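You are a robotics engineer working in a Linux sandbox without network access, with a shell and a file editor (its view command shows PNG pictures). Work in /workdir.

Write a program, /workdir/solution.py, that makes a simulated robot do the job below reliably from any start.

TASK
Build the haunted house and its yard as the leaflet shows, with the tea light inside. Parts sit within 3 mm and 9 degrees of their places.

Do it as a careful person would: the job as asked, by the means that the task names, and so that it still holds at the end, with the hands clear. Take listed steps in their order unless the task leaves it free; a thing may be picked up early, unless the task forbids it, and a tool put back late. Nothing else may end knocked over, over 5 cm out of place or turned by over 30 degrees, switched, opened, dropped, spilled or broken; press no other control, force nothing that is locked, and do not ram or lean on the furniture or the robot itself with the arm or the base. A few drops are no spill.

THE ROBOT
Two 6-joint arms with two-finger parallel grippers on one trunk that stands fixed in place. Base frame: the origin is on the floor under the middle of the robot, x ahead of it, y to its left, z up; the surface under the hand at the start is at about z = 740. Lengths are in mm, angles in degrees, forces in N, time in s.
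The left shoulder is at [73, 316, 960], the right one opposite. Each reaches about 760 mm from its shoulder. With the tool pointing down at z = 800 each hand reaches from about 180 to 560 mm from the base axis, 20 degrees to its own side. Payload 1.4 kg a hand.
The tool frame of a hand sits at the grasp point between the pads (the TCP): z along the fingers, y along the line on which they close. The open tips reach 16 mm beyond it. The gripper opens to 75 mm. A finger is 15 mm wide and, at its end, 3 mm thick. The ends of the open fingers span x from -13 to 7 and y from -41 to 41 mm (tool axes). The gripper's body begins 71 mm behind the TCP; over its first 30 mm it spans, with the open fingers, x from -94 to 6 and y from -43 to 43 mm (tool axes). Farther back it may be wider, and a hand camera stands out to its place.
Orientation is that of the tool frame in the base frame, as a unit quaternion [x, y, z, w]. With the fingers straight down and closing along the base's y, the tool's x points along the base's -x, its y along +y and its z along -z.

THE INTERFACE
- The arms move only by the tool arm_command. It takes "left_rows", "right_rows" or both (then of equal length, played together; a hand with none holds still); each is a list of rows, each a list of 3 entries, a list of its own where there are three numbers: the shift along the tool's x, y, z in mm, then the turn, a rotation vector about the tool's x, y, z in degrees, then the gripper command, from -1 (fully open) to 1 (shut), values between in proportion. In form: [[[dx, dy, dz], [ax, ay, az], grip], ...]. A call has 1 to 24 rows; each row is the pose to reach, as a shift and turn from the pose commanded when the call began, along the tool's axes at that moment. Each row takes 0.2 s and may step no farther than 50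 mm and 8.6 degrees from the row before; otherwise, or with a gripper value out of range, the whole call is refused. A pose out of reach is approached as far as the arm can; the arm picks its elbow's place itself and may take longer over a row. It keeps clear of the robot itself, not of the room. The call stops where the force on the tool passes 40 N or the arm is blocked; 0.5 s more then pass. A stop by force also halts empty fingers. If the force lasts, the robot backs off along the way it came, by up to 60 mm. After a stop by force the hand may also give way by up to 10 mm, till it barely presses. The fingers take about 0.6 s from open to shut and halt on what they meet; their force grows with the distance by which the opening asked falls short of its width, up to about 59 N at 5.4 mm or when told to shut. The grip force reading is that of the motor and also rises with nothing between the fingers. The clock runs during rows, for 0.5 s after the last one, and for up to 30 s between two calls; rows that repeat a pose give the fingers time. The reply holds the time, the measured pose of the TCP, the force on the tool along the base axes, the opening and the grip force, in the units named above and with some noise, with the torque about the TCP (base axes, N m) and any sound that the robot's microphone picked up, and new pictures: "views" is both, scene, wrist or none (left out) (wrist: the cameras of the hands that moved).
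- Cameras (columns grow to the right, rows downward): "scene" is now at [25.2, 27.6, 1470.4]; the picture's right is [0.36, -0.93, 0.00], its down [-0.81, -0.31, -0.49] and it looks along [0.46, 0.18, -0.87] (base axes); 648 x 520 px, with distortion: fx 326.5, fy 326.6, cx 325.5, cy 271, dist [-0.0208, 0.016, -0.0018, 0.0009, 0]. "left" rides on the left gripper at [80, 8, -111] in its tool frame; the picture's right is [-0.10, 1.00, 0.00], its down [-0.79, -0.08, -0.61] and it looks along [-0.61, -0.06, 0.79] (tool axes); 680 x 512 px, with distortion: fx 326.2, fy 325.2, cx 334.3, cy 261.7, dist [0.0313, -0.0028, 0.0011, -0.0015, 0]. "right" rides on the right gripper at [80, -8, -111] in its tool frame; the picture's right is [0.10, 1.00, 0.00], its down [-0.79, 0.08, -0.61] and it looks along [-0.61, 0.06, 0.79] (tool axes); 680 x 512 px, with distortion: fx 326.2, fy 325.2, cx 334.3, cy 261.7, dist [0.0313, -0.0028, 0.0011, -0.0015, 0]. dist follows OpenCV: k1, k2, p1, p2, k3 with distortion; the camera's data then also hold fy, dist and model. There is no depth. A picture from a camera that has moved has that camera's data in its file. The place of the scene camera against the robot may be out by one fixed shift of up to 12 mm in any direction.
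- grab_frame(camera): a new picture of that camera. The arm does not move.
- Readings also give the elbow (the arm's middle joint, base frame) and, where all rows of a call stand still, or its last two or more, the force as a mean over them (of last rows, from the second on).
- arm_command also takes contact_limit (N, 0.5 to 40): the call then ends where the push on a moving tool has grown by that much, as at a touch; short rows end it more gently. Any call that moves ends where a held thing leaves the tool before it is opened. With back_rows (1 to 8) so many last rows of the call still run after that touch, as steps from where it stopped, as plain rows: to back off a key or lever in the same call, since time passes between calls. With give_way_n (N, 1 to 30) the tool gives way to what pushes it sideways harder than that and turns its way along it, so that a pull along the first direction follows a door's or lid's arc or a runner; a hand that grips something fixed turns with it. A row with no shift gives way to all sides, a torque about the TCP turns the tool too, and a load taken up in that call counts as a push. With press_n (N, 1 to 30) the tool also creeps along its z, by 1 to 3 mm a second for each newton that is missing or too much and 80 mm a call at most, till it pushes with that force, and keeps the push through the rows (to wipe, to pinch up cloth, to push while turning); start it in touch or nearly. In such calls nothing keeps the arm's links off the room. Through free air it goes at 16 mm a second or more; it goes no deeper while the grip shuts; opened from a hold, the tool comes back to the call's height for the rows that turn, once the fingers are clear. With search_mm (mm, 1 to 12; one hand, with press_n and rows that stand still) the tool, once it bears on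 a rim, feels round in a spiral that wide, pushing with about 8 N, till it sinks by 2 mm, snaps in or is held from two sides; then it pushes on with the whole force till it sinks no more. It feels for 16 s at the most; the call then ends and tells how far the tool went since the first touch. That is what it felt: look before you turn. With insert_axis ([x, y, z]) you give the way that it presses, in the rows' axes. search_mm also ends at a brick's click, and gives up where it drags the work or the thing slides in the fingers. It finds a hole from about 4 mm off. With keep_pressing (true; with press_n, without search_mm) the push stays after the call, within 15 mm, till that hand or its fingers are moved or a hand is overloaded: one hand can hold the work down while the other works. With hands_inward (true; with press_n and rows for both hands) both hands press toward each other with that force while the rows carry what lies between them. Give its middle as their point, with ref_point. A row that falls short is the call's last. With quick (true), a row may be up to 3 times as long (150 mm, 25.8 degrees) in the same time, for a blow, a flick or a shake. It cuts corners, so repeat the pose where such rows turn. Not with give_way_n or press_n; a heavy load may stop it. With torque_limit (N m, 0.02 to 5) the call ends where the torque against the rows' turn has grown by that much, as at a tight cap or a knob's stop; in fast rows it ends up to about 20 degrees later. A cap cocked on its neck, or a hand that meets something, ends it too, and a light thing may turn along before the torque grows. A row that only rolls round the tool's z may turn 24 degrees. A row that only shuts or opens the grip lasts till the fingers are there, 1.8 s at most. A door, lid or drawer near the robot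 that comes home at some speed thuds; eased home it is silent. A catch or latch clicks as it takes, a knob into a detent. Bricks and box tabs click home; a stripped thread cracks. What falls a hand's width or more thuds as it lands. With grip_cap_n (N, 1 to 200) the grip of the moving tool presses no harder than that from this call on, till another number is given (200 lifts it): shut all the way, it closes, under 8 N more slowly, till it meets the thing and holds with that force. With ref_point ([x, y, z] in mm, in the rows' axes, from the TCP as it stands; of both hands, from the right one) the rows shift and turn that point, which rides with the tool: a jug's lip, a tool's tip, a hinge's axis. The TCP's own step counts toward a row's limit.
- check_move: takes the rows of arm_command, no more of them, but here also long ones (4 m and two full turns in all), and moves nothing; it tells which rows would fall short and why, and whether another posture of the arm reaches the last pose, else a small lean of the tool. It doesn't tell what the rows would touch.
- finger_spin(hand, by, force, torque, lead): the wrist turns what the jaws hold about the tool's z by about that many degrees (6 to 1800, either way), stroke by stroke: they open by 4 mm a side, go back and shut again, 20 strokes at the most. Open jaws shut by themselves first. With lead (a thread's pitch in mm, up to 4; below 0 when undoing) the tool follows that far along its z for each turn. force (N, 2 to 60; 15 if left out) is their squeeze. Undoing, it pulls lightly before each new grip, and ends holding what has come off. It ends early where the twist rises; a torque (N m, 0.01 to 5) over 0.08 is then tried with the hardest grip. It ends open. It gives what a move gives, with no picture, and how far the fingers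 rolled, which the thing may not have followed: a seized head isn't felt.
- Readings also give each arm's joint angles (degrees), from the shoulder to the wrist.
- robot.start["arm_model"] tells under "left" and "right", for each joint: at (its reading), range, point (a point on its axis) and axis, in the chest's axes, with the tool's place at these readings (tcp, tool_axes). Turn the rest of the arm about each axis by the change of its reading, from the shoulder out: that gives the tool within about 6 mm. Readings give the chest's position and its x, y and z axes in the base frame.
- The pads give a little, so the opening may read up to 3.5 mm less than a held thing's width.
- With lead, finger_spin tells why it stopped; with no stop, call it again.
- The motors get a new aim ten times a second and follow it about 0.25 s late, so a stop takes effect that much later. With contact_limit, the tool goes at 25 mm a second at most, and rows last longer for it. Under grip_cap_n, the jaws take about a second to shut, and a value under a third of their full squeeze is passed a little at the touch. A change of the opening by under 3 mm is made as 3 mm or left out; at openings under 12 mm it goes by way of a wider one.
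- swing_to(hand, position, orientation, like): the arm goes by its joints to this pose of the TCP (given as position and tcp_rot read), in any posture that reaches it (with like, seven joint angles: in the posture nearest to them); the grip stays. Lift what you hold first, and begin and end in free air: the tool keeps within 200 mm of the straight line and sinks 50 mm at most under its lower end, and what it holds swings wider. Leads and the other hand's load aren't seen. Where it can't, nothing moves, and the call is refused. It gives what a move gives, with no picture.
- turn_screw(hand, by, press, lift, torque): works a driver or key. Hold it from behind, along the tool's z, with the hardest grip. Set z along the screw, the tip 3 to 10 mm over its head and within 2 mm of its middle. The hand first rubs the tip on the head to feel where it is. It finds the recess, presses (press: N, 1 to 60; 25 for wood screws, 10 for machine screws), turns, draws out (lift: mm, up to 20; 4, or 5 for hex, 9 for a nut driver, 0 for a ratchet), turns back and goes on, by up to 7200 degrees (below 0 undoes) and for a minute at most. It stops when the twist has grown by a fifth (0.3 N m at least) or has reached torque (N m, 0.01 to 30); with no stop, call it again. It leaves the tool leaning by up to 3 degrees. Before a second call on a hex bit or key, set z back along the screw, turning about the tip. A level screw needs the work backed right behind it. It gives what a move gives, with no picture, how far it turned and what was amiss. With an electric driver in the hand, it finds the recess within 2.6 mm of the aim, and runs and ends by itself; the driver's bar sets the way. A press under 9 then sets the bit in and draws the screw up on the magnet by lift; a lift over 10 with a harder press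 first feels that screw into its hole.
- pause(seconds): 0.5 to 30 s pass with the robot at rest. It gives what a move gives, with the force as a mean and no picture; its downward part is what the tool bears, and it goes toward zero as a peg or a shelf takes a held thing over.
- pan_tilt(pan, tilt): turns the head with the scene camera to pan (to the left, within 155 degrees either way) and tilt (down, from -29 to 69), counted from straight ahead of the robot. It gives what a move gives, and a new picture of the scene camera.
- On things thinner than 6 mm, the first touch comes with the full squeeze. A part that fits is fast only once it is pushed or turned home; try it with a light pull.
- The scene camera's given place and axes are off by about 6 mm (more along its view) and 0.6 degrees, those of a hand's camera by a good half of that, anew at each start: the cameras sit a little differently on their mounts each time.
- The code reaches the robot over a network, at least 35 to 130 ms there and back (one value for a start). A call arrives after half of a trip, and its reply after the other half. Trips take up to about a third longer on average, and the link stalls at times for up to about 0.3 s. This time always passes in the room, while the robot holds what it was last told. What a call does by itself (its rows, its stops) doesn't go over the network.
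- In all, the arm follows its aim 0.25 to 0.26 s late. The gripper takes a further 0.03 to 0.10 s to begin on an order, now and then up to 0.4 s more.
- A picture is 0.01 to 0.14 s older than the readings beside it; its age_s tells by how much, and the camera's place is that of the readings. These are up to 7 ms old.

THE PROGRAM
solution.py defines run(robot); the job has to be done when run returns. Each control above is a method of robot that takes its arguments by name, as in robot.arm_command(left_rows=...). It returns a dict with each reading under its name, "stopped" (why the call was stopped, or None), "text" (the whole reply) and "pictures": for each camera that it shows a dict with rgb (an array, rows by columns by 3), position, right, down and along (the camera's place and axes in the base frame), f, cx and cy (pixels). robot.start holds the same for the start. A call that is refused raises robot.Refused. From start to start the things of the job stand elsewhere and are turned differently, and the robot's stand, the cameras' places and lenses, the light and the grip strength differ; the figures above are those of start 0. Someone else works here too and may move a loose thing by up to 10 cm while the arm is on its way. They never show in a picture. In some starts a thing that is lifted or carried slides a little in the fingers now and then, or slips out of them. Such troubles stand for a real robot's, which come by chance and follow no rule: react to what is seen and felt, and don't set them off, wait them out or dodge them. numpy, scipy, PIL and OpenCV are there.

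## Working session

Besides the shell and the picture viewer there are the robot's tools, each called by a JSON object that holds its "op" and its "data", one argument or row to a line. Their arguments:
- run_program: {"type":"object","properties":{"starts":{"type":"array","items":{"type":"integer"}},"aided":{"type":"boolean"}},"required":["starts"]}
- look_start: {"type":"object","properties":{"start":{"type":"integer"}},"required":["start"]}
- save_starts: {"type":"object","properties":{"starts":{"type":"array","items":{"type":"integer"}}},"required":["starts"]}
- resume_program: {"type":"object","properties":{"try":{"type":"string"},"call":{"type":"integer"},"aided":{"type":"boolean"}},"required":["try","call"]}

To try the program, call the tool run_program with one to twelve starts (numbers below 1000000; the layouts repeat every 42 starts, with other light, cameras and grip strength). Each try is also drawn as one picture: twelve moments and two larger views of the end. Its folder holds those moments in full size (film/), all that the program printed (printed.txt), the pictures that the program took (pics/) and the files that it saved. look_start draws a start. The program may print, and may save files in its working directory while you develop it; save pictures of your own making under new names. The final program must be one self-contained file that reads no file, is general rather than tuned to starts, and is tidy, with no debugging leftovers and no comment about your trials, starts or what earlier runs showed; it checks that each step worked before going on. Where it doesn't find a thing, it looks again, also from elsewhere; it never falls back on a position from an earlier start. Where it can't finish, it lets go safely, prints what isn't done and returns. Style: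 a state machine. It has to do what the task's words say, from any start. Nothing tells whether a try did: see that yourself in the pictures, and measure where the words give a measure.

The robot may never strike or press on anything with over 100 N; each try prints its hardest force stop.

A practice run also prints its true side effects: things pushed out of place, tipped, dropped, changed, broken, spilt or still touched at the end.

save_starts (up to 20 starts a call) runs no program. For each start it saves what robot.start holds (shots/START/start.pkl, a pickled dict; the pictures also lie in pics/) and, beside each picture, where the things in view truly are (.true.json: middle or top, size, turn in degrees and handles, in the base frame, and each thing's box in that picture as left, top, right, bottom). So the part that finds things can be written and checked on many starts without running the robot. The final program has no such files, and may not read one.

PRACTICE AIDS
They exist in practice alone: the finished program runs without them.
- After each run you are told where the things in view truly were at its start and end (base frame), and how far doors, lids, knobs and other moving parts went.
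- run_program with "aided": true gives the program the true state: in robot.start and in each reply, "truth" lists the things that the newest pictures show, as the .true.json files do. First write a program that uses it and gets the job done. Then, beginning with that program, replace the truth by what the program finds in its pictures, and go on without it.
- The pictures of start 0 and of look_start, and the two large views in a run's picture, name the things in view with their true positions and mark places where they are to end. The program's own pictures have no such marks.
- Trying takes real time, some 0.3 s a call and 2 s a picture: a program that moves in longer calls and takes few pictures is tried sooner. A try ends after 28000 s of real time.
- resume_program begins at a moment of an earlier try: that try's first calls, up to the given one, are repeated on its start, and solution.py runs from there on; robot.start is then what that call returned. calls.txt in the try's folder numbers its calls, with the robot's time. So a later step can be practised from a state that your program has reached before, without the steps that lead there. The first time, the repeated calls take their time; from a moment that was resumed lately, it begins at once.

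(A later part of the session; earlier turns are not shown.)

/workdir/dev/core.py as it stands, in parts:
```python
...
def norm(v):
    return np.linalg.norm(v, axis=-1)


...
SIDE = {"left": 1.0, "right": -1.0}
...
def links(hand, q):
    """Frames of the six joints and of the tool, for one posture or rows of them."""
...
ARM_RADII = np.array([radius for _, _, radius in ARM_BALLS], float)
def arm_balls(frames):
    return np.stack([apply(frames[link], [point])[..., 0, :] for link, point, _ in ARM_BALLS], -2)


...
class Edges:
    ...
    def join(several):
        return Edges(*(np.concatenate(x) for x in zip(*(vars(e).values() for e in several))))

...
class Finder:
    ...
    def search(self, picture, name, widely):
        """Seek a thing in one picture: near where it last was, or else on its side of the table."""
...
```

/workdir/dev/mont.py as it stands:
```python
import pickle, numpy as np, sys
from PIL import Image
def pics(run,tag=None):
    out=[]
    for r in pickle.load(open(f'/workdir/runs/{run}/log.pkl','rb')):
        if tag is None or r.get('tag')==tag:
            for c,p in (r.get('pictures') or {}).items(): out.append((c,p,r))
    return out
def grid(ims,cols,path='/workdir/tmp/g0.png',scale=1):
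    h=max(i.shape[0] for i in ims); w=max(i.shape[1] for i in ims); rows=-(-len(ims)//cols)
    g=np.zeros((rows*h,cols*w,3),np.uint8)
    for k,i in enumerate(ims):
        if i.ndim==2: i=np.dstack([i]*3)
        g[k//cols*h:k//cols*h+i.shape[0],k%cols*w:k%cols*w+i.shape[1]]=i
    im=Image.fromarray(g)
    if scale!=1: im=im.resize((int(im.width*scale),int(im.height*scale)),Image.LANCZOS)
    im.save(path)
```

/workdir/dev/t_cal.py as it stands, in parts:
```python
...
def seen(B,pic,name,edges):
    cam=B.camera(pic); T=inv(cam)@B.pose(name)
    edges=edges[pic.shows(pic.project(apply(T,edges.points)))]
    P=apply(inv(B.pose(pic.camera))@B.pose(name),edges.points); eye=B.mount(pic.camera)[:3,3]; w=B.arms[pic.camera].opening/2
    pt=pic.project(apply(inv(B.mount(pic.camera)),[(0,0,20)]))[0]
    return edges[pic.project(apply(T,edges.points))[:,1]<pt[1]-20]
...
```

```bash
cd /workdir/dev; cat src/20_models.py | sed -n 75,175p; cat laps.py; python3 laps.py '024_*' | head -80
```

```text
            if (eye[2] - level) * up <= 0:
                keep, bright, known = facing & ~self.in_hole, np.tile((0, 0, up), (len(out), 1)), self.burnt
            elif self.face == "dark":
                keep, bright, known = ~facing, out, True
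            else:
                keep, bright = np.ones_like(facing), -out
                known = (facing & self.burnt) | (self.in_hole & (self.face == "light")) | (self.face == "lit")
            known = np.broadcast_to(known, keep.shape)
            found.append((points[keep], along[keep], bright[keep], known[keep], self.lengths[keep]))
        sides = unit(np.roll(self.outline, -1, 0) - self.outline) @ [[0, -1], [1, 0]]
        before = np.roll(sides, 1, 0)
        sight = eye[:2] - self.outline
        convex = before[:, 0] * sides[:, 1] - before[:, 1] * sides[:, 0] > 0
        grazed = np.flatnonzero(convex & ((sight * sides).sum(1) * (sight * before).sum(1) < 0))
        count = max(3, round((self.high - self.low) / 2))
        for part in (np.arange(count) + 1) / (count + 1):
            n = len(grazed)
            found.append((np.c_[self.outline[grazed], np.full(n, self.low + part * (self.high - self.low))],
                          np.tile((0, 0, 1.0), (n, 1)), np.c_[(sides + before)[grazed], np.zeros(n)],
                          np.full(n, self.burnt), np.full(n, 2.0)))
        return [np.concatenate(x) for x in zip(*found)]


def ray_in_box(points, eye, box):
    """The stretch of each way from a point (0) to the eye (1) that lies in a box."""
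    way = eye - points
    way = np.where(abs(way) < 1e-9, 1e-9, way)
    a, b = (box[0] - points) / way, (box[1] - points) / way
    return np.maximum(np.minimum(a, b).max(-1), 0), np.minimum(np.maximum(a, b).min(-1), 1)


def mirrored(half):
    """A closed outline from its right half, listed from the bottom up."""
    return list(half) + [(-x, z) for x, z in reversed(half) if x > 1e-6]


def arc(x, y, rx, ry, first, last, count):
    return [(x + rx * math.cos(a), y + ry * math.sin(a)) for a in np.radians(np.linspace(first, last, count))]


def circle(x, y, r, count=24):
    return arc(x, y, r, r, 0, 360 - 360 / count, count)


def oblong(x, y, width, depth):
    return [(x + i * width / 2, y + j * depth / 2) for i, j in ((-1, -1), (1, -1), (1, 1), (-1, 1))]


def tab(half):
    return [(half - 1.5, 0), (half, 1.5), (half, TAB)]


def slit(x, mouth, end):
    """A cross-lap slit with a flared mouth, from left to right."""
    flare = mouth + math.copysign(2.3, end - mouth)
    return [(x - 3.6, mouth), (x - 2.3, flare), (x - 2.3, end), (x + 2.3, end), (x + 2.3, flare), (x + 3.6, mouth)]


def plate(outline, face="painted", holes=()):
    """An upright plate: x along it, y across it, z up from its foot."""
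    return [Prism(outline, -THICK / 2, THICK / 2, face, holes, turn(0, 90))]


def gable(half_tab, holes):
    return plate(mirrored(tab(half_tab) + slit(42, TAB, 42.7) + [
        (54, TAB), (54, 77.7), (35.8, 93.9), (39.2, 97.7), (39, 99.8), (29.7, 108.1), (27.6, 108.2),
        (24.2, 104.2), (3.4, 122.7), (2.3, 120.7), (2.3, 110.7)]), holes=holes)


SHAPES = {
    "wall": plate(mirrored(tab(19) + [(54, TAB), (54, 77.7)] + slit(42, 77.7, 42.4)[::-1])),
    "door gable": gable(23, [[(-10.7, 13.5), (10.7, 13.5)] + arc(0, 44.5, 10.7, 10.7, 0, 180, 7)]),
    "window gable": gable(15, [circle(0, 85.7, 9.2, 14)]),
    "ridge": plate([(-63.5, 0)] + slit(-52, 0, 10.8) + slit(32, 0, 10.8) + [(63.5, 0), (63.5, 39)]
                   + slit(52, 39, 27.2)[::-1]
                   + [p for x in (30.8, 16.5, 2.2, -12.1) for p in ((x + 4.3, 39), (x, 44.5), (x - 4.3, 39))]
                   + [(-26, 39), (-26, 56.6), (-23, 56.6), (-23, 63), (-47, 63), (-47, 56.6), (-44, 56.6),
                      (-44, 39), (-63.5, 39)]),
    "bat": plate(mirrored(slit(0, 0, 11.8)[3:] + [
        (8.3, 0), (11, 11.4), (19.4, 9.2), (23.4, 16), (31.8, 15), (36.8, 24.4), (28.2, 36.6), (16.4, 37.8),
        (9.2, 31.4), (7.2, 42), (3, 35.8)]), "dark"),
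    "forked tree": plate(mirrored(tab(10) + [
        (15.5, TAB), (9.4, 20.5), (9.4, 57.5), (24, 77), (32, 83), (34.3, 86.5), (32, 89.5), (25, 87), (25, 109),
        (21, 111), (17.5, 109), (17, 80), (6.5, 65.5), (3.8, 65), (2.3, 62), (2.3, 37.5)]), "dark"),
    "tall tree": plate(mirrored(slit(0, 0, 30.5)[3:] + [
        (16.5, 0), (9.5, 16), (9.5, 68), (20, 79.5), (30, 81), (32, 84.5), (29.5, 87.5), (19, 85.5), (8.6, 76),
        (6.4, 91), (19.3, 106.5), (18, 110.5), (14.7, 110.3), (5.6, 100), (3.6, 122)]), "dark"),
    "fence": plate(mirrored(tab(27.2) + [(36.5, TAB)] + [
        p for x in (32, 19.2, 6.4) for p in ((x + 4.5, 39), (x + 4.5, 40.7), (x, 46.7), (x - 4.5, 40.7), (x - 4.5, 39))])),
    "ghost": plate(mirrored(tab(12) + [(18.5, TAB), (16.2, 35), (25, 42), (26, 45.5), (23, 48.5), (14.7, 45.3)]
                            + arc(0, 51.5, 14.5, 14.5, 0, 90, 6))),
    "pumpkin": plate(mirrored(tab(15.7) + arc(7, 25, 18, 19, -55, 90, 9) + [(3.3, 43.6), (3.3, 52)])),
    "gravestone": plate(mirrored(tab(7.5) + [(13.5, TAB)] + arc(0, 34.2, 13.5, 13.5, 0, 90, 6))),
}

HOUSE = (-35.0, 42.0)
BASE_SLOTS = [(-35, 84, 30.6, SLOT), (-35, 0, 46.6, SLOT), (-77, 42, SLOT, 38.6), (7, 42, SLOT, 38.6),
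              (74, 55, 20.6, SLOT), (48, -18, 15.6, SLOT), (92, -18, 15.6, SLOT), (22, -58, 32, SLOT),
              (70, -96, 55, SLOT), (-70, -96, 55, SLOT), (-85, -52, 24.6, SLOT)]
SHAPES["base"] = [Prism(oblong(0, 0, 228, 220), -BOARD, 0, "light",
                        [oblong(*s) for s in BASE_SLOTS] + [circle(*HOUSE, 20.3)], step=6)]
import sys,re,glob
for run in sorted(glob.glob(f'/workdir/runs/{sys.argv[1]}')):
    seq=[]
    for l in open(run+'/log.txt'):
        if re.search(r'#\d+ FIT ',l) or 'drawn' in l: seq=[]
        m=re.search(r'#(\d+) +[lr] (\w+)<(\w+) rows.*state \[(.*?)\]',l)
        if m:
            s=[float(v) for v in m[4].split()]; seq.append((m[3],s))
        m=re.search(r'GLANCE (\w+) .* state \[(.*?)\]',l)
        if m: seq.append(('G',[float(v) for v in m[2].split()]))
        m=re.search(r'#(\d+) +INSERT (.*) (left|right) lap manner (\S+) (\w+) (\d+)s',l)
        if m:
            kinds=[k for k,s in seq]; first=kinds.index('lower') if 'lower' in kinds else 0
            rest=[(k,s) for k,s in seq[first:]]
            if any(k not in('lower','G') for k,s in rest) or m[5]!='OK':
                i=next((i for i,(k,s) in enumerate(rest) if k not in ('lower','G')),1)
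                print(run.split('start')[-1],m[1],m[2],m[3][0],m[5],m[6]+'s',' | '.join(f'{k[0]} {s[0]:.1f} {s[1]:.1f} {s[2]:.1f}' for k,s in rest[i-1:] if k not in('settle',))[:330])
170 632 window gable r OK 22s l 0.6 1.1 6.6 | w 1.4 -0.1 6.3 | l -0.6 0.4 6.6 | w 4.6 -1.1 -0.9 | G 0.3 -0.4 0.9
170 660 door gable l OK 14s l -0.8 0.1 7.9 | w 0.7 -2.1 0.7 | G 0.5 -0.4 0.5
182 200 window gable l OK 21s l 1.1 -0.3 6.5 | w -0.7 0.1 6.6 | l 0.5 0.1 6.6 | w -2.1 -2.0 -0.7 | G -0.4 0.1 0.1
182 241 door gable l OK 27s l -0.2 0.2 34.9 | h -0.7 -0.2 35.6 | h -3.0 0.3 35.5 | l -0.6 0.9 27.4 | l -0.2 1.3 17.2 | l -0.2 1.0 8.3 | l 0.6 0.8 7.6 | w -0.3 0.1 1.2 | G -0.6 0.2 1.6
182 274 ridge l OK 16s l -1.1 -0.7 11.0 | h -0.2 -2.1 12.6 | h -1.3 -1.4 13.8 | l -0.2 -0.0 6.3 | l -0.6 -0.1 -0.9 | G -0.3 0.1 -0.8
186 463 window gable l OK 22s l 1.1 -0.6 6.6 | w 1.6 -0.3 7.1 | l 1.3 -0.2 6.5 | w 1.5 -1.4 0.9 | G -0.1 -0.1 1.0
186 495 door gable l OK 23s l 0.8 0.9 6.6 | w 0.5 0.3 6.6 | l 0.2 0.1 6.1 | w 0.5 0.0 6.8 | l -0.6 -0.0 3.5 | w -0.1 0.4 -0.3 | G 0.1 0.0 0.1
194 165 window gable r FAIL 44s l -1.2 -1.4 12.1 | h -0.3 -0.7 13.8 | h 1.5 -2.2 12.7 | l 0.7 -0.8 9.8 | l 0.0 -1.0 9.9 | h 0.9 -0.9 11.6 | h 1.0 -2.2 10.2 | l 0.1 -2.0 8.9 | w 1.5 -1.7 2.4 | l -0.4 -1.6 2.9 | w 0.7 -1.5 1.8 | l 0.4 -1.1 2.2 | w 0.7 -1.1 2.2 | l -0.2 -0.8 2.8
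196 202 window gable l OK 14s l -0.1 -0.4 7.2 | w -1.7 -2.2 -0.5 | G -0.2 -0.2 0.4
196 237 door gable l OK 17s l -0.5 0.5 6.7 | w -0.1 0.8 1.5 | G 0.1 -0.0 1.2
197 285 window gable r OK 22s l 0.6 0.8 35.1 | h 1.2 -0.9 36.0 | h -0.2 -2.0 35.4 | l -0.4 0.2 28.6 | l -0.7 0.8 19.3 | l -0.5 1.0 11.4 | l -0.8 0.2 3.5 | l -1.0 0.4 -0.1 | G -0.0 0.2 0.5
197 339 door gable l FAIL 39s l -0.8 3.3 34.9 | h -0.8 3.7 36.1 | h 0.4 1.0 37.2 | l -0.5 1.2 34.9 | h -0.4 1.8 36.6 | h 0.2 1.0 37.1 | l -0.3 -0.3 27.1 | l 0.2 -1.3 16.5 | l 0.4 -1.4 7.7 | l -0.6 -0.5 6.9 | w 0.9 -0.9 6.8 | l -0.1 -1.0 7.2 | w 0.6 -1.3 7.3 | l -0.0 -1.1 7.0 | w 0.5 -1.2 7.2 | l -2.4 -0.8 7.4
197 377 door gable l OK 37s l 0.0 4.2 34.9 | h 0.7 0.5 38.5 | h 0.6 0.8 36.6 | l -1.1 1.5 34.8 | h -0.8 3.0 35.4 | h 0.3 1.7 35.8 | l -0.2 1.6 34.7 | w 1.3 -0.7 28.2 | l 0.8 -0.5 18.2 | l 0.8 -0.8 8.3 | l -0.1 -0.8 7.5 | w 0.9 -0.9 7.7 | l -0.3 -1.0 7.3 | w 2.1 1.8 0.2 | G -0.0 0.5 0.3
197 539 bat l OK 15s l 1.5 -7.0 7.0 | w 1.3 -5.5 7.8 | l 1.1 -6.7 6.5 | w 0.3 -5.1 7.6 | l 0.4 -0.4 -0.9 | G -0.3 -0.9 -1.1
198 179 door gable l OK 14s l 0.4 1.0 7.2 | w 1.3 -0.0 0.4 | G -0.0 -0.0 -0.1
199 188 window gable l OK 23s l -0.4 1.3 8.2 | w -1.1 0.9 8.0 | l 0.5 0.7 8.1 | w -4.5 1.2 1.7 | l -1.4 1.4 0.7 | G 0.1 0.2 0.4
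199 226 door gable l OK 24s l -0.0 1.4 69.0 | h -1.7 1.9 70.2 | h -0.7 0.4 72.0 | l -1.2 1.4 60.6 | l -0.9 1.2 50.7 | l -0.8 0.5 40.9 | l -0.1 0.1 31.5 | l -0.4 0.8 21.1 | l -0.7 0.8 11.2 | l -1.1 0.6 7.3 | w -1.0 0.2 7.6 | l -1.4 0.1 1.0 | G 0.4 0.2 0.8
199 833 tall tree l OK 22s l -1.1 0.2 30.3 | h -0.2 0.7 31.5 | h 0.1 0.3 31.8 | l -0.3 0.3 24.0 | l -0.8 -0.9 15.6 | l -1.6 0.3 6.1 | l -2.0 0.1 -0.3 | G 0.6 1.2 0.0
200 172 window gable l OK 31s l -0.5 0.4 34.3 | h 0.2 2.1 36.6 | h 0.4 1.1 35.7 | l -1.7 0.4 34.0 | h -0.2 0.5 34.9 | h 0.4 -0.8 37.3 | l 0.3 -0.5 28.2 | l 0.2 -0.9 17.3 | l 0.3 -0.6 7.3 | l 0.3 -0.6 6.8 | w 0.7 -1.3 0.4 | G 0.3 0.0 0.4
201 198 window gable l OK 15s l 2.9 -0.1 6.3 | w 0.0 -1.2 -1.0 | G -0.3 -0.0 -0.3
201 377 bat l OK 34s l 0.8 1.9 10.8 | h 1.0 1.6 16.5 | h -0.9 -0.3 11.4 | l 0.3 0.9 10.4 | l -0.0 -0.2 8.9 | w -0.2 -2.4 9.4 | l -0.0 -1.9 8.4 | w 0.9 -1.5 9.9 | l 0.6 0.2 10.0 | w -0.1 -3.1 9.3 | l 0.5 -0.4 10.2 | w 0.5 -3.4 4.8 | l 0.2 -1.3 -0.3 | G -0.9 -0.2 -0.3
208 190 door gable l OK 16s l -0.9 -0.9 7.1 | w -0.4 -0.8 5.2 | l -0.4 -0.7 -0.4 | G -0.1 0.3 -0.1
```

```bash
cd /workdir/dev; cat > hk2.py <<'E'
import sys,re,glob,numpy as np
rows=[]
for run in sorted(glob.glob(f'/workdir/runs/{sys.argv[1]}')):
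    seq=[]
    for l in open(run+'/log.txt'):
        m=re.search(r'GLANCE (\w+) (.*) aim .* seen \[(.*?)\]',l)
        if m: seq.append((m[1],[float(v) for v in m[3].split()]))
        m=re.search(r'INSERT (.*) (left|right) (\w+) manner (\S+) (\w+)',l)
        if m:
            if m[3]=='slot':
                h=[s for k,s in seq if k=='hook']; ld=[s for k,s in seq if k=='land']
                if h: rows.append((m[1],ld[-1],h,m[5]))
            seq=[]
first=np.array([r[2][0] for r in rows]); print(len(rows))
ab=np.arange(-3,3.1,0.5); hb=np.arange(-2.4,1.3,0.4)
H=np.histogram2d(np.clip(first[:,2],-2.39,1.19),np.clip(first[:,1],-2.99,2.99),[hb,ab])[0].astype(int)
print('height\\across',' '.join(f'{a:4.1f}' for a in ab[:-1]))
for h,row in zip(hb,H): print(f'{h:5.1f}        ',' '.join(f'{v:4d}' for v in row))
print('along of first hook for height>-0.6:',np.histogram(abs(first[first[:,2]>-0.6,0]),np.arange(0,4.1,0.5))[0],' sunk:',np.histogram(abs(first[first[:,2]<=-0.6,0]),np.arange(0,4.1,0.5))[0])
for r in rows:
    if r[2][0][2]>-0.6: print(r[0][:12].ljust(12),r[1],r[2],r[3])
E
python3 hk2.py '024_*' | cut -c1-170 | head -90
```

```text
452
height\across -3.0 -2.5 -2.0 -1.5 -1.0 -0.5  0.0  0.5  1.0  1.5  2.0  2.5
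 -2.4            0    0    0    0    2    3    1    0    0    0    0    0
 -2.0            0    0    0    2    8   19    4    0    0    0    0    0
 -1.6            0    0    0    1   19   82    9    1    0    0    0    0
 -1.2            0    1    2    3   30  116   43    1    0    0    0    0
 -0.8            2    0    4    5    9   34   24    3    0    0    0    0
 -0.4            2    2    0    0    2    4    6    0    0    0    0    0
 -0.0            3    0    1    0    0    1    3    0    0    0    0    0
  0.4            0    0    0    0    0    0    0    0    0    0    0    0
  0.8            0    0    0    0    0    0    0    0    0    0    0    0
along of first hook for height>-0.6: [14 13 10  2  0  0  0  0]  sunk: [201 144  48  18   2   0   0   0]
window gable [-0.8, -2.7, 0.3] [[-0.4, -0.7, -0.5], [-0.3, -0.7, -0.7], [-0.2, -0.6, -0.7]] FAIL
forked tree  [1.1, -1.4, 0.4] [[0.3, -0.1, -0.2], [0.3, -0.2, -0.3], [0.4, -0.2, -0.7]] FAIL
forked tree  [0.2, -0.9, 0.9] [[-0.4, 0.1, 0.2], [-0.1, -0.2, -0.3], [-0.0, -0.0, -0.2]] FAIL
forked tree  [0.7, -1.3, 0.6] [[-0.0, 0.2, 0.1], [-0.3, 0.2, 0.1], [-0.3, 0.2, 0.3]] FAIL
forked tree  [0.6, -1.9, 0.4] [[0.3, -0.3, -0.5], [0.4, -0.1, -0.1], [0.9, -0.2, -0.2]] FAIL
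forked tree  [-0.7, -1.5, 0.2] [[-1.2, -0.2, -0.2], [-1.3, -0.1, -0.2], [-1.7, -0.4, -0.3]] FAIL
forked tree  [0.5, -1.5, 0.1] [[-0.7, 0.2, -0.5], [-0.7, -0.4, -0.8], [-0.8, -0.4, -0.6]] FAIL
left wall    [1.1, -2.0, 1.0] [[0.7, 0.2, 0.2], [0.5, 0.1, -0.0], [0.5, 0.1, -0.2]] FAIL
forked tree  [1.2, -1.9, 0.5] [[0.9, -0.0, -0.5], [0.7, -0.1, -0.7], [0.7, -0.0, -0.5]] FAIL
forked tree  [0.3, -0.8, 0.2] [[-0.1, 0.3, -0.4], [-0.2, 0.3, -0.1], [-0.0, 0.4, -0.2]] FAIL
left wall    [0.8, -0.4, 0.5] [[0.7, -0.1, 0.0], [0.4, -0.0, -0.0], [0.4, -0.0, 0.2]] FAIL
right wall   [-0.1, -2.1, -0.1] [[-0.4, -0.1, -0.5], [-0.3, -0.2, -0.4], [0.0, 2.6, 0.5]] FAIL
left gravest [0.4, -0.4, -0.8] [[0.9, 0.4, -0.4], [0.7, 0.3, -0.7], [0.6, 0.3, -0.9]] FAIL
left gravest [0.5, -1.0, -0.6] [[1.0, 0.2, -0.4], [1.5, 0.2, -0.2], [-0.6, 6.9, 0.2]] FAIL
left gravest [0.2, -1.2, -0.7] [[1.6, 0.3, -0.4], [1.9, 6.8, 0.0]] FAIL
left gravest [0.1, -1.2, -0.7] [[1.3, 0.3, -0.4], [1.4, 4.8, 0.1]] FAIL
left gravest [-0.4, -0.8, -1.0] [[1.0, 0.2, -0.5], [0.7, 3.9, 0.0]] FAIL
left gravest [0.1, -1.0, -0.9] [[1.4, 0.2, -0.3], [1.7, 4.4, 0.3]] FAIL
ridge        [-1.0, -1.9, 0.1] [[-0.7, -0.3, -0.4], [-0.7, -0.1, -1.6]] OK
right fence  [0.9, -3.4, 0.2] [[1.0, -0.8, -0.5], [0.3, -0.2, -1.0], [0.2, -0.1, -1.0]] FAIL
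forked tree  [-0.8, -0.7, -0.2] [[-0.5, 0.1, -0.5], [-0.1, -0.2, -0.6], [0.2, -0.3, -1.0]] FAIL
forked tree  [0.1, -1.3, -0.1] [[-0.9, -0.0, -0.5], [-1.4, -0.3, -0.8], [-1.2, -0.2, -0.8]] FAIL
forked tree  [-1.0, -3.5, 0.3] [[-1.1, -1.0, -0.4], [-1.3, -0.4, -0.7], [-1.3, -0.4, -0.9]] FAIL
forked tree  [0.1, -2.2, 0.1] [[-0.1, -0.8, -0.1], [-0.2, -0.4, -0.4], [-0.2, -0.3, -0.5]] FAIL
forked tree  [-0.4, -1.8, 0.8] [[-0.9, -1.9, 0.3], [-1.0, -0.3, 0.1], [-0.9, -0.3, -0.3]] FAIL
forked tree  [0.8, -3.0, 0.7] [[0.5, -0.5, -0.1], [0.8, -0.2, -0.1], [0.7, -0.3, -0.5]] FAIL
ghost        [1.0, -2.6, -0.3] [[0.8, -2.2, -0.3], [-0.0, -0.3, -1.2], [0.1, -0.2, -1.0]] FAIL
ghost        [1.3, -3.0, 0.1] [[1.1, -2.9, 0.1], [0.8, -2.4, -0.1], [0.2, -0.4, -0.9]] FAIL
ghost        [0.7, -2.8, -0.4] [[0.5, -2.8, -0.5], [0.3, -1.5, -0.9], [0.1, -0.9, -1.2]] FAIL
ghost        [-0.4, -3.0, -0.3] [[-0.2, -2.9, -0.5], [0.3, -1.0, -0.9], [0.5, -0.2, -1.0]] FAIL
ghost        [-0.0, -2.2, -0.6] [[0.1, -2.0, -0.5], [0.3, -0.7, -0.8], [0.3, -0.6, -0.9]] FAIL
ghost        [-1.3, -2.8, -0.2] [[-1.0, -2.8, -0.1], [-0.4, -2.1, -0.4], [-0.0, -0.3, -0.8]] FAIL
ghost        [-0.4, -2.0, -0.3] [[-0.3, -2.1, -0.2], [0.3, -0.1, -0.7], [0.3, -0.2, -1.0]] FAIL
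ghost        [-0.4, -3.7, 0.0] [[-0.4, -3.6, 0.2], [-0.3, -0.3, -0.8], [-0.2, -0.3, -0.6]] FAIL
ghost        [-1.2, -3.1, 0.0] [[-1.1, -2.9, -0.0], [-0.7, -1.2, -0.5], [-0.6, -0.3, -0.6]] FAIL
ghost        [1.2, -3.6, -0.0] [[1.9, -1.7, -0.5], [2.2, -0.2, -0.9], [2.5, -0.1, -0.9]] FAIL
ghost        [-0.1, -3.5, -0.1] [[0.2, -3.2, -0.1], [0.8, -2.9, -0.0], [1.2, -0.5, -0.5]] FAIL
left fence   [0.2, -2.0, 0.2] [[-0.3, 0.2, -0.5], [-0.2, 0.4, -0.8], [-0.2, 0.3, -1.3]] FAIL
left fence   [0.0, -2.5, 0.2] [[0.8, 0.5, -0.5], [0.8, 0.3, -0.5], [0.6, 0.5, -0.7]] FAIL
```

```bash
cd /workdir/dev; grep -h "PRINT" ../runs/02[1-4]_*/log.txt | sed -E 's/^ *[0-9.]+ #[0-9]+ PRINT //' | sed -E 's/[0-9]+/N/g' | cut -c1-200 | sort | uniq -c | sort -rn | head -40; grep -l "fell short" ../runs/02*/log.txt; grep -n "fell short" ../runs/024_start191/log.txt | cut -c1-260 | head
```

```text
     62 fit: the forked tree does not go in
     16 plan: no way to move the pumpkin
     16 fit: the base is not where it was
     15 fit: the ghost does not go in
     13 The haunted house and its yard are built.
      9 fit: the right fence does not go in
      9 fit: the left gravestone does not go in
      8 survey: the left arm fell short: row N (row N: joint N at its end (N is at the shoulder); short by N.N mm and N.N degrees)
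      8 plan: no way to move the right roof board
      8 plan: no way to move the right fence
      8 plan: no way to move the left roof board
      8 plan: no way to move the left fence
      8 pick: the left roof board is not between the fingers
      7 variant {'want': (-N.N, -N.N), 'depth': -N.N, 'press': N.N, 'pulls': (N.N, N.N, N.N)}
      7 fit: the window gable does not go in
      6 fit: the right roof board does not go in
      5 plan: no way to move the right gravestone
      4 fit: the right gravestone does not go in
      4 fit: the left wall does not go in
      4 fit: the left fence does not go in
      3 pick: the left rack is not where it was
      3 pick: the forked tree is not between the fingers
      3 pick: the base is not where it was
      3 pick: no free way for the right arm
      3 fit: the tea light does not go in
      3 fit: the right wall does not go in
      3 fit: the pumpkin does not go in
      3 fit: the left roof board does not go in
      3 Not done: right fence
      3 Not done: ghost, left fence, right fence
      2 recover: the left arm fell short: row N (row N: the arm would meet the other arm; short by N.N mm and N.N degrees)
      2 pick: the tea light is not where it was
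      2 fit: the left arm fell short: row N (row N: the arm would meet the other arm; short by N.N mm and N.N degrees)
      2 Not done: tea light, left wall, right wall
      2 Not done: right wall
      1 pick: the tea light is not between the fingers
      1 pick: the tea light has moved
      1 pick: the left roof board has moved
      1 check: the left roof board does not sit in its place
      1 check: the forked tree does not sit in its place
../runs/021_start10/log.txt
../runs/024_start191/log.txt
1132: 517.0 #354 PRINT fit: the left arm fell short: row 1 (row 1: the arm would meet the other arm; short by 3.0 mm and 1.0 degrees)
1139: 533.8 #359 PRINT recover: the left arm fell short: row 13 (row 13: the arm would meet the other arm; short by 3.0 mm and 0.0 degrees)
1143: 540.1 #361 PRINT recover: the left arm fell short: row 12 (row 12: the arm would meet the other arm; short by 4.0 mm and 0.0 degrees)
1265: 601.9 #381 PRINT survey: the left arm fell short: row 10 (row 10: joint 4 at its end (1 is at the shoulder); short by 11.0 mm and 2.0 degrees)
1330: 622.0 #387 PRINT survey: the left arm fell short: row 10 (row 10: joint 4 at its end (1 is at the shoulder); short by 28.0 mm and 6.0 degrees)
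1394: 644.1 #393 PRINT survey: the left arm fell short: row 10 (row 10: joint 4 at its end (1 is at the shoulder); short by 30.0 mm and 6.0 degrees)
1455: 668.6 #399 PRINT survey: the left arm fell short: row 10 (row 10: joint 4 at its end (1 is at the shoulder); short by 27.0 mm and 6.0 degrees)
1598: 727.9 #418 PRINT survey: the left arm fell short: row 10 (row 10: joint 4 at its end (1 is at the shoulder); short by 20.0 mm and 4.0 degrees)
1657: 753.7 #424 PRINT survey: the left arm fell short: row 10 (row 10: joint 4 at its end (1 is at the shoulder); short by 19.0 mm and 4.0 degrees)
1716: 780.0 #430 PRINT survey: the left arm fell short: row 10 (row 10: joint 4 at its end (1 is at the shoulder); short by 29.0 mm and 6.0 degrees)
```

```bash
cd /workdir/dev; cat > ia.py <<'E'
"""ball-pair gaps between the two arms at every reply of the given runs (least values), to set the berth"""
import sys,glob,pickle
from load import *
res=[]
for run in sorted(glob.glob(f'/workdir/runs/{sys.argv[1]}')):
    try: calls=pickle.load(open(run+'/calls.pkl','rb'))
    except FileNotFoundError: continue
    q={}
    for n,k,kw,r in calls:
        for h in SIDE:
            if h+'_joint angles' in r: q[h]=np.delete(np.array(r[h+'_joint angles'],float),2)
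        if len(q)<2 or k!='arm_command': continue
        a,b=arm_balls(links('left',q['left'])),arm_balls(links('right',q['right']))
        d=norm(a[:,None]-b)-ARM_RADII[:,None]-ARM_RADII
        i,j=np.unravel_index(d.argmin(),d.shape)
        short=next((str(r[key]) for key in r if 'reach' in key),'')
        res.append((round(d.min()),run[-12:],n,i,j,'MEET' if 'meet' in short else ''))
res.sort(); seen=Counter()
for x in res:
    if seen[x[1]]<2 or x[-1]: print(x)
    seen[x[1]]+=1
    if x[0]>110: break
E
python3 ia.py '02[2-4]_*' | head -60
```

```text
(23, '022_start131', 128, np.int64(3), np.int64(13), '')
(23, '022_start131', 131, np.int64(3), np.int64(13), '')
(27, '024_start191', 359, np.int64(5), np.int64(13), 'MEET')
(27, '024_start194', 235, np.int64(13), np.int64(8), '')
(28, '024_start191', 349, np.int64(5), np.int64(13), '')
(28, '024_start191', 353, np.int64(5), np.int64(13), 'MEET')
(28, '024_start191', 354, np.int64(5), np.int64(13), 'MEET')
(28, '024_start191', 361, np.int64(5), np.int64(13), 'MEET')
(32, '024_start194', 184, np.int64(13), np.int64(6), 'MEET')
(33, '024_start186', 517, np.int64(4), np.int64(13), '')
(33, '024_start186', 520, np.int64(4), np.int64(13), '')
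(34, '022_start164', 570, np.int64(13), np.int64(2), '')
(34, '022_start164', 573, np.int64(13), np.int64(2), '')
(34, '024_start194', 186, np.int64(13), np.int64(6), 'MEET')
(35, '024_start194', 185, np.int64(13), np.int64(6), 'MEET')
(35, '024_start194', 187, np.int64(13), np.int64(6), 'MEET')
(35, '024_start197', 37, np.int64(13), np.int64(8), '')
(36, '022_start137', 375, np.int64(13), np.int64(6), 'MEET')
(36, '024_start197', 38, np.int64(13), np.int64(8), '')
(37, '022_start153', 189, np.int64(2), np.int64(13), '')
(37, '022_start153', 190, np.int64(2), np.int64(13), '')
(38, '022_start159', 588, np.int64(2), np.int64(13), '')
(38, '022_start159', 598, np.int64(2), np.int64(13), '')
(39, '024_start198', 647, np.int64(13), np.int64(9), '')
(40, '024_start198', 644, np.int64(13), np.int64(9), '')
(44, '024_start196', 352, np.int64(5), np.int64(13), '')
(44, '024_start196', 353, np.int64(5), np.int64(13), '')
(47, '024_start199', 313, np.int64(13), np.int64(13), '')
(47, '024_start208', 573, np.int64(13), np.int64(9), '')
(48, '022_start136', 402, np.int64(2), np.int64(13), '')
(48, '022_start136', 405, np.int64(2), np.int64(13), '')
(49, '024_start208', 570, np.int64(13), np.int64(9), '')
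(50, '022_start129', 553, np.int64(5), np.int64(13), '')
(50, '022_start129', 557, np.int64(5), np.int64(13), '')
(50, '022_start139', 133, np.int64(3), np.int64(13), '')
(51, '022_start139', 136, np.int64(3), np.int64(13), '')
(52, '024_start182', 108, np.int64(13), np.int64(5), '')
(53, '024_start182', 105, np.int64(13), np.int64(5), '')
(54, '022_start140', 218, np.int64(9), np.int64(13), '')
(54, '022_start140', 219, np.int64(9), np.int64(13), '')
(55, '024_start201', 169, np.int64(2), np.int64(13), '')
(56, '022_start126', 137, np.int64(5), np.int64(13), '')
(56, '022_start126', 138, np.int64(5), np.int64(13), '')
(56, '024_start201', 172, np.int64(2), np.int64(13), '')
(59, '024_start199', 318, np.int64(13), np.int64(13), '')
(61, '022_start137', 35, np.int64(13), np.int64(8), '')
(67, '024_start170', 658, np.int64(3), np.int64(13), '')
(67, '024_start170', 662, np.int64(3), np.int64(13), '')
(69, '022_start151', 614, np.int64(11), np.int64(3), '')
(69, '022_start151', 619, np.int64(11), np.int64(3), '')
(79, '022_start131', 135, np.int64(6), np.int64(13), 'MEET')
(79, '024_start200', 1181, np.int64(13), np.int64(10), '')
(79, '024_start200', 1185, np.int64(13), np.int64(10), '')
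(102, '024_start208', 35, np.int64(13), np.int64(6), 'MEET')
(103, '022_start150', 143, np.int64(13), np.int64(13), '')
(104, '022_start150', 146, np.int64(13), np.int64(13), '')
```

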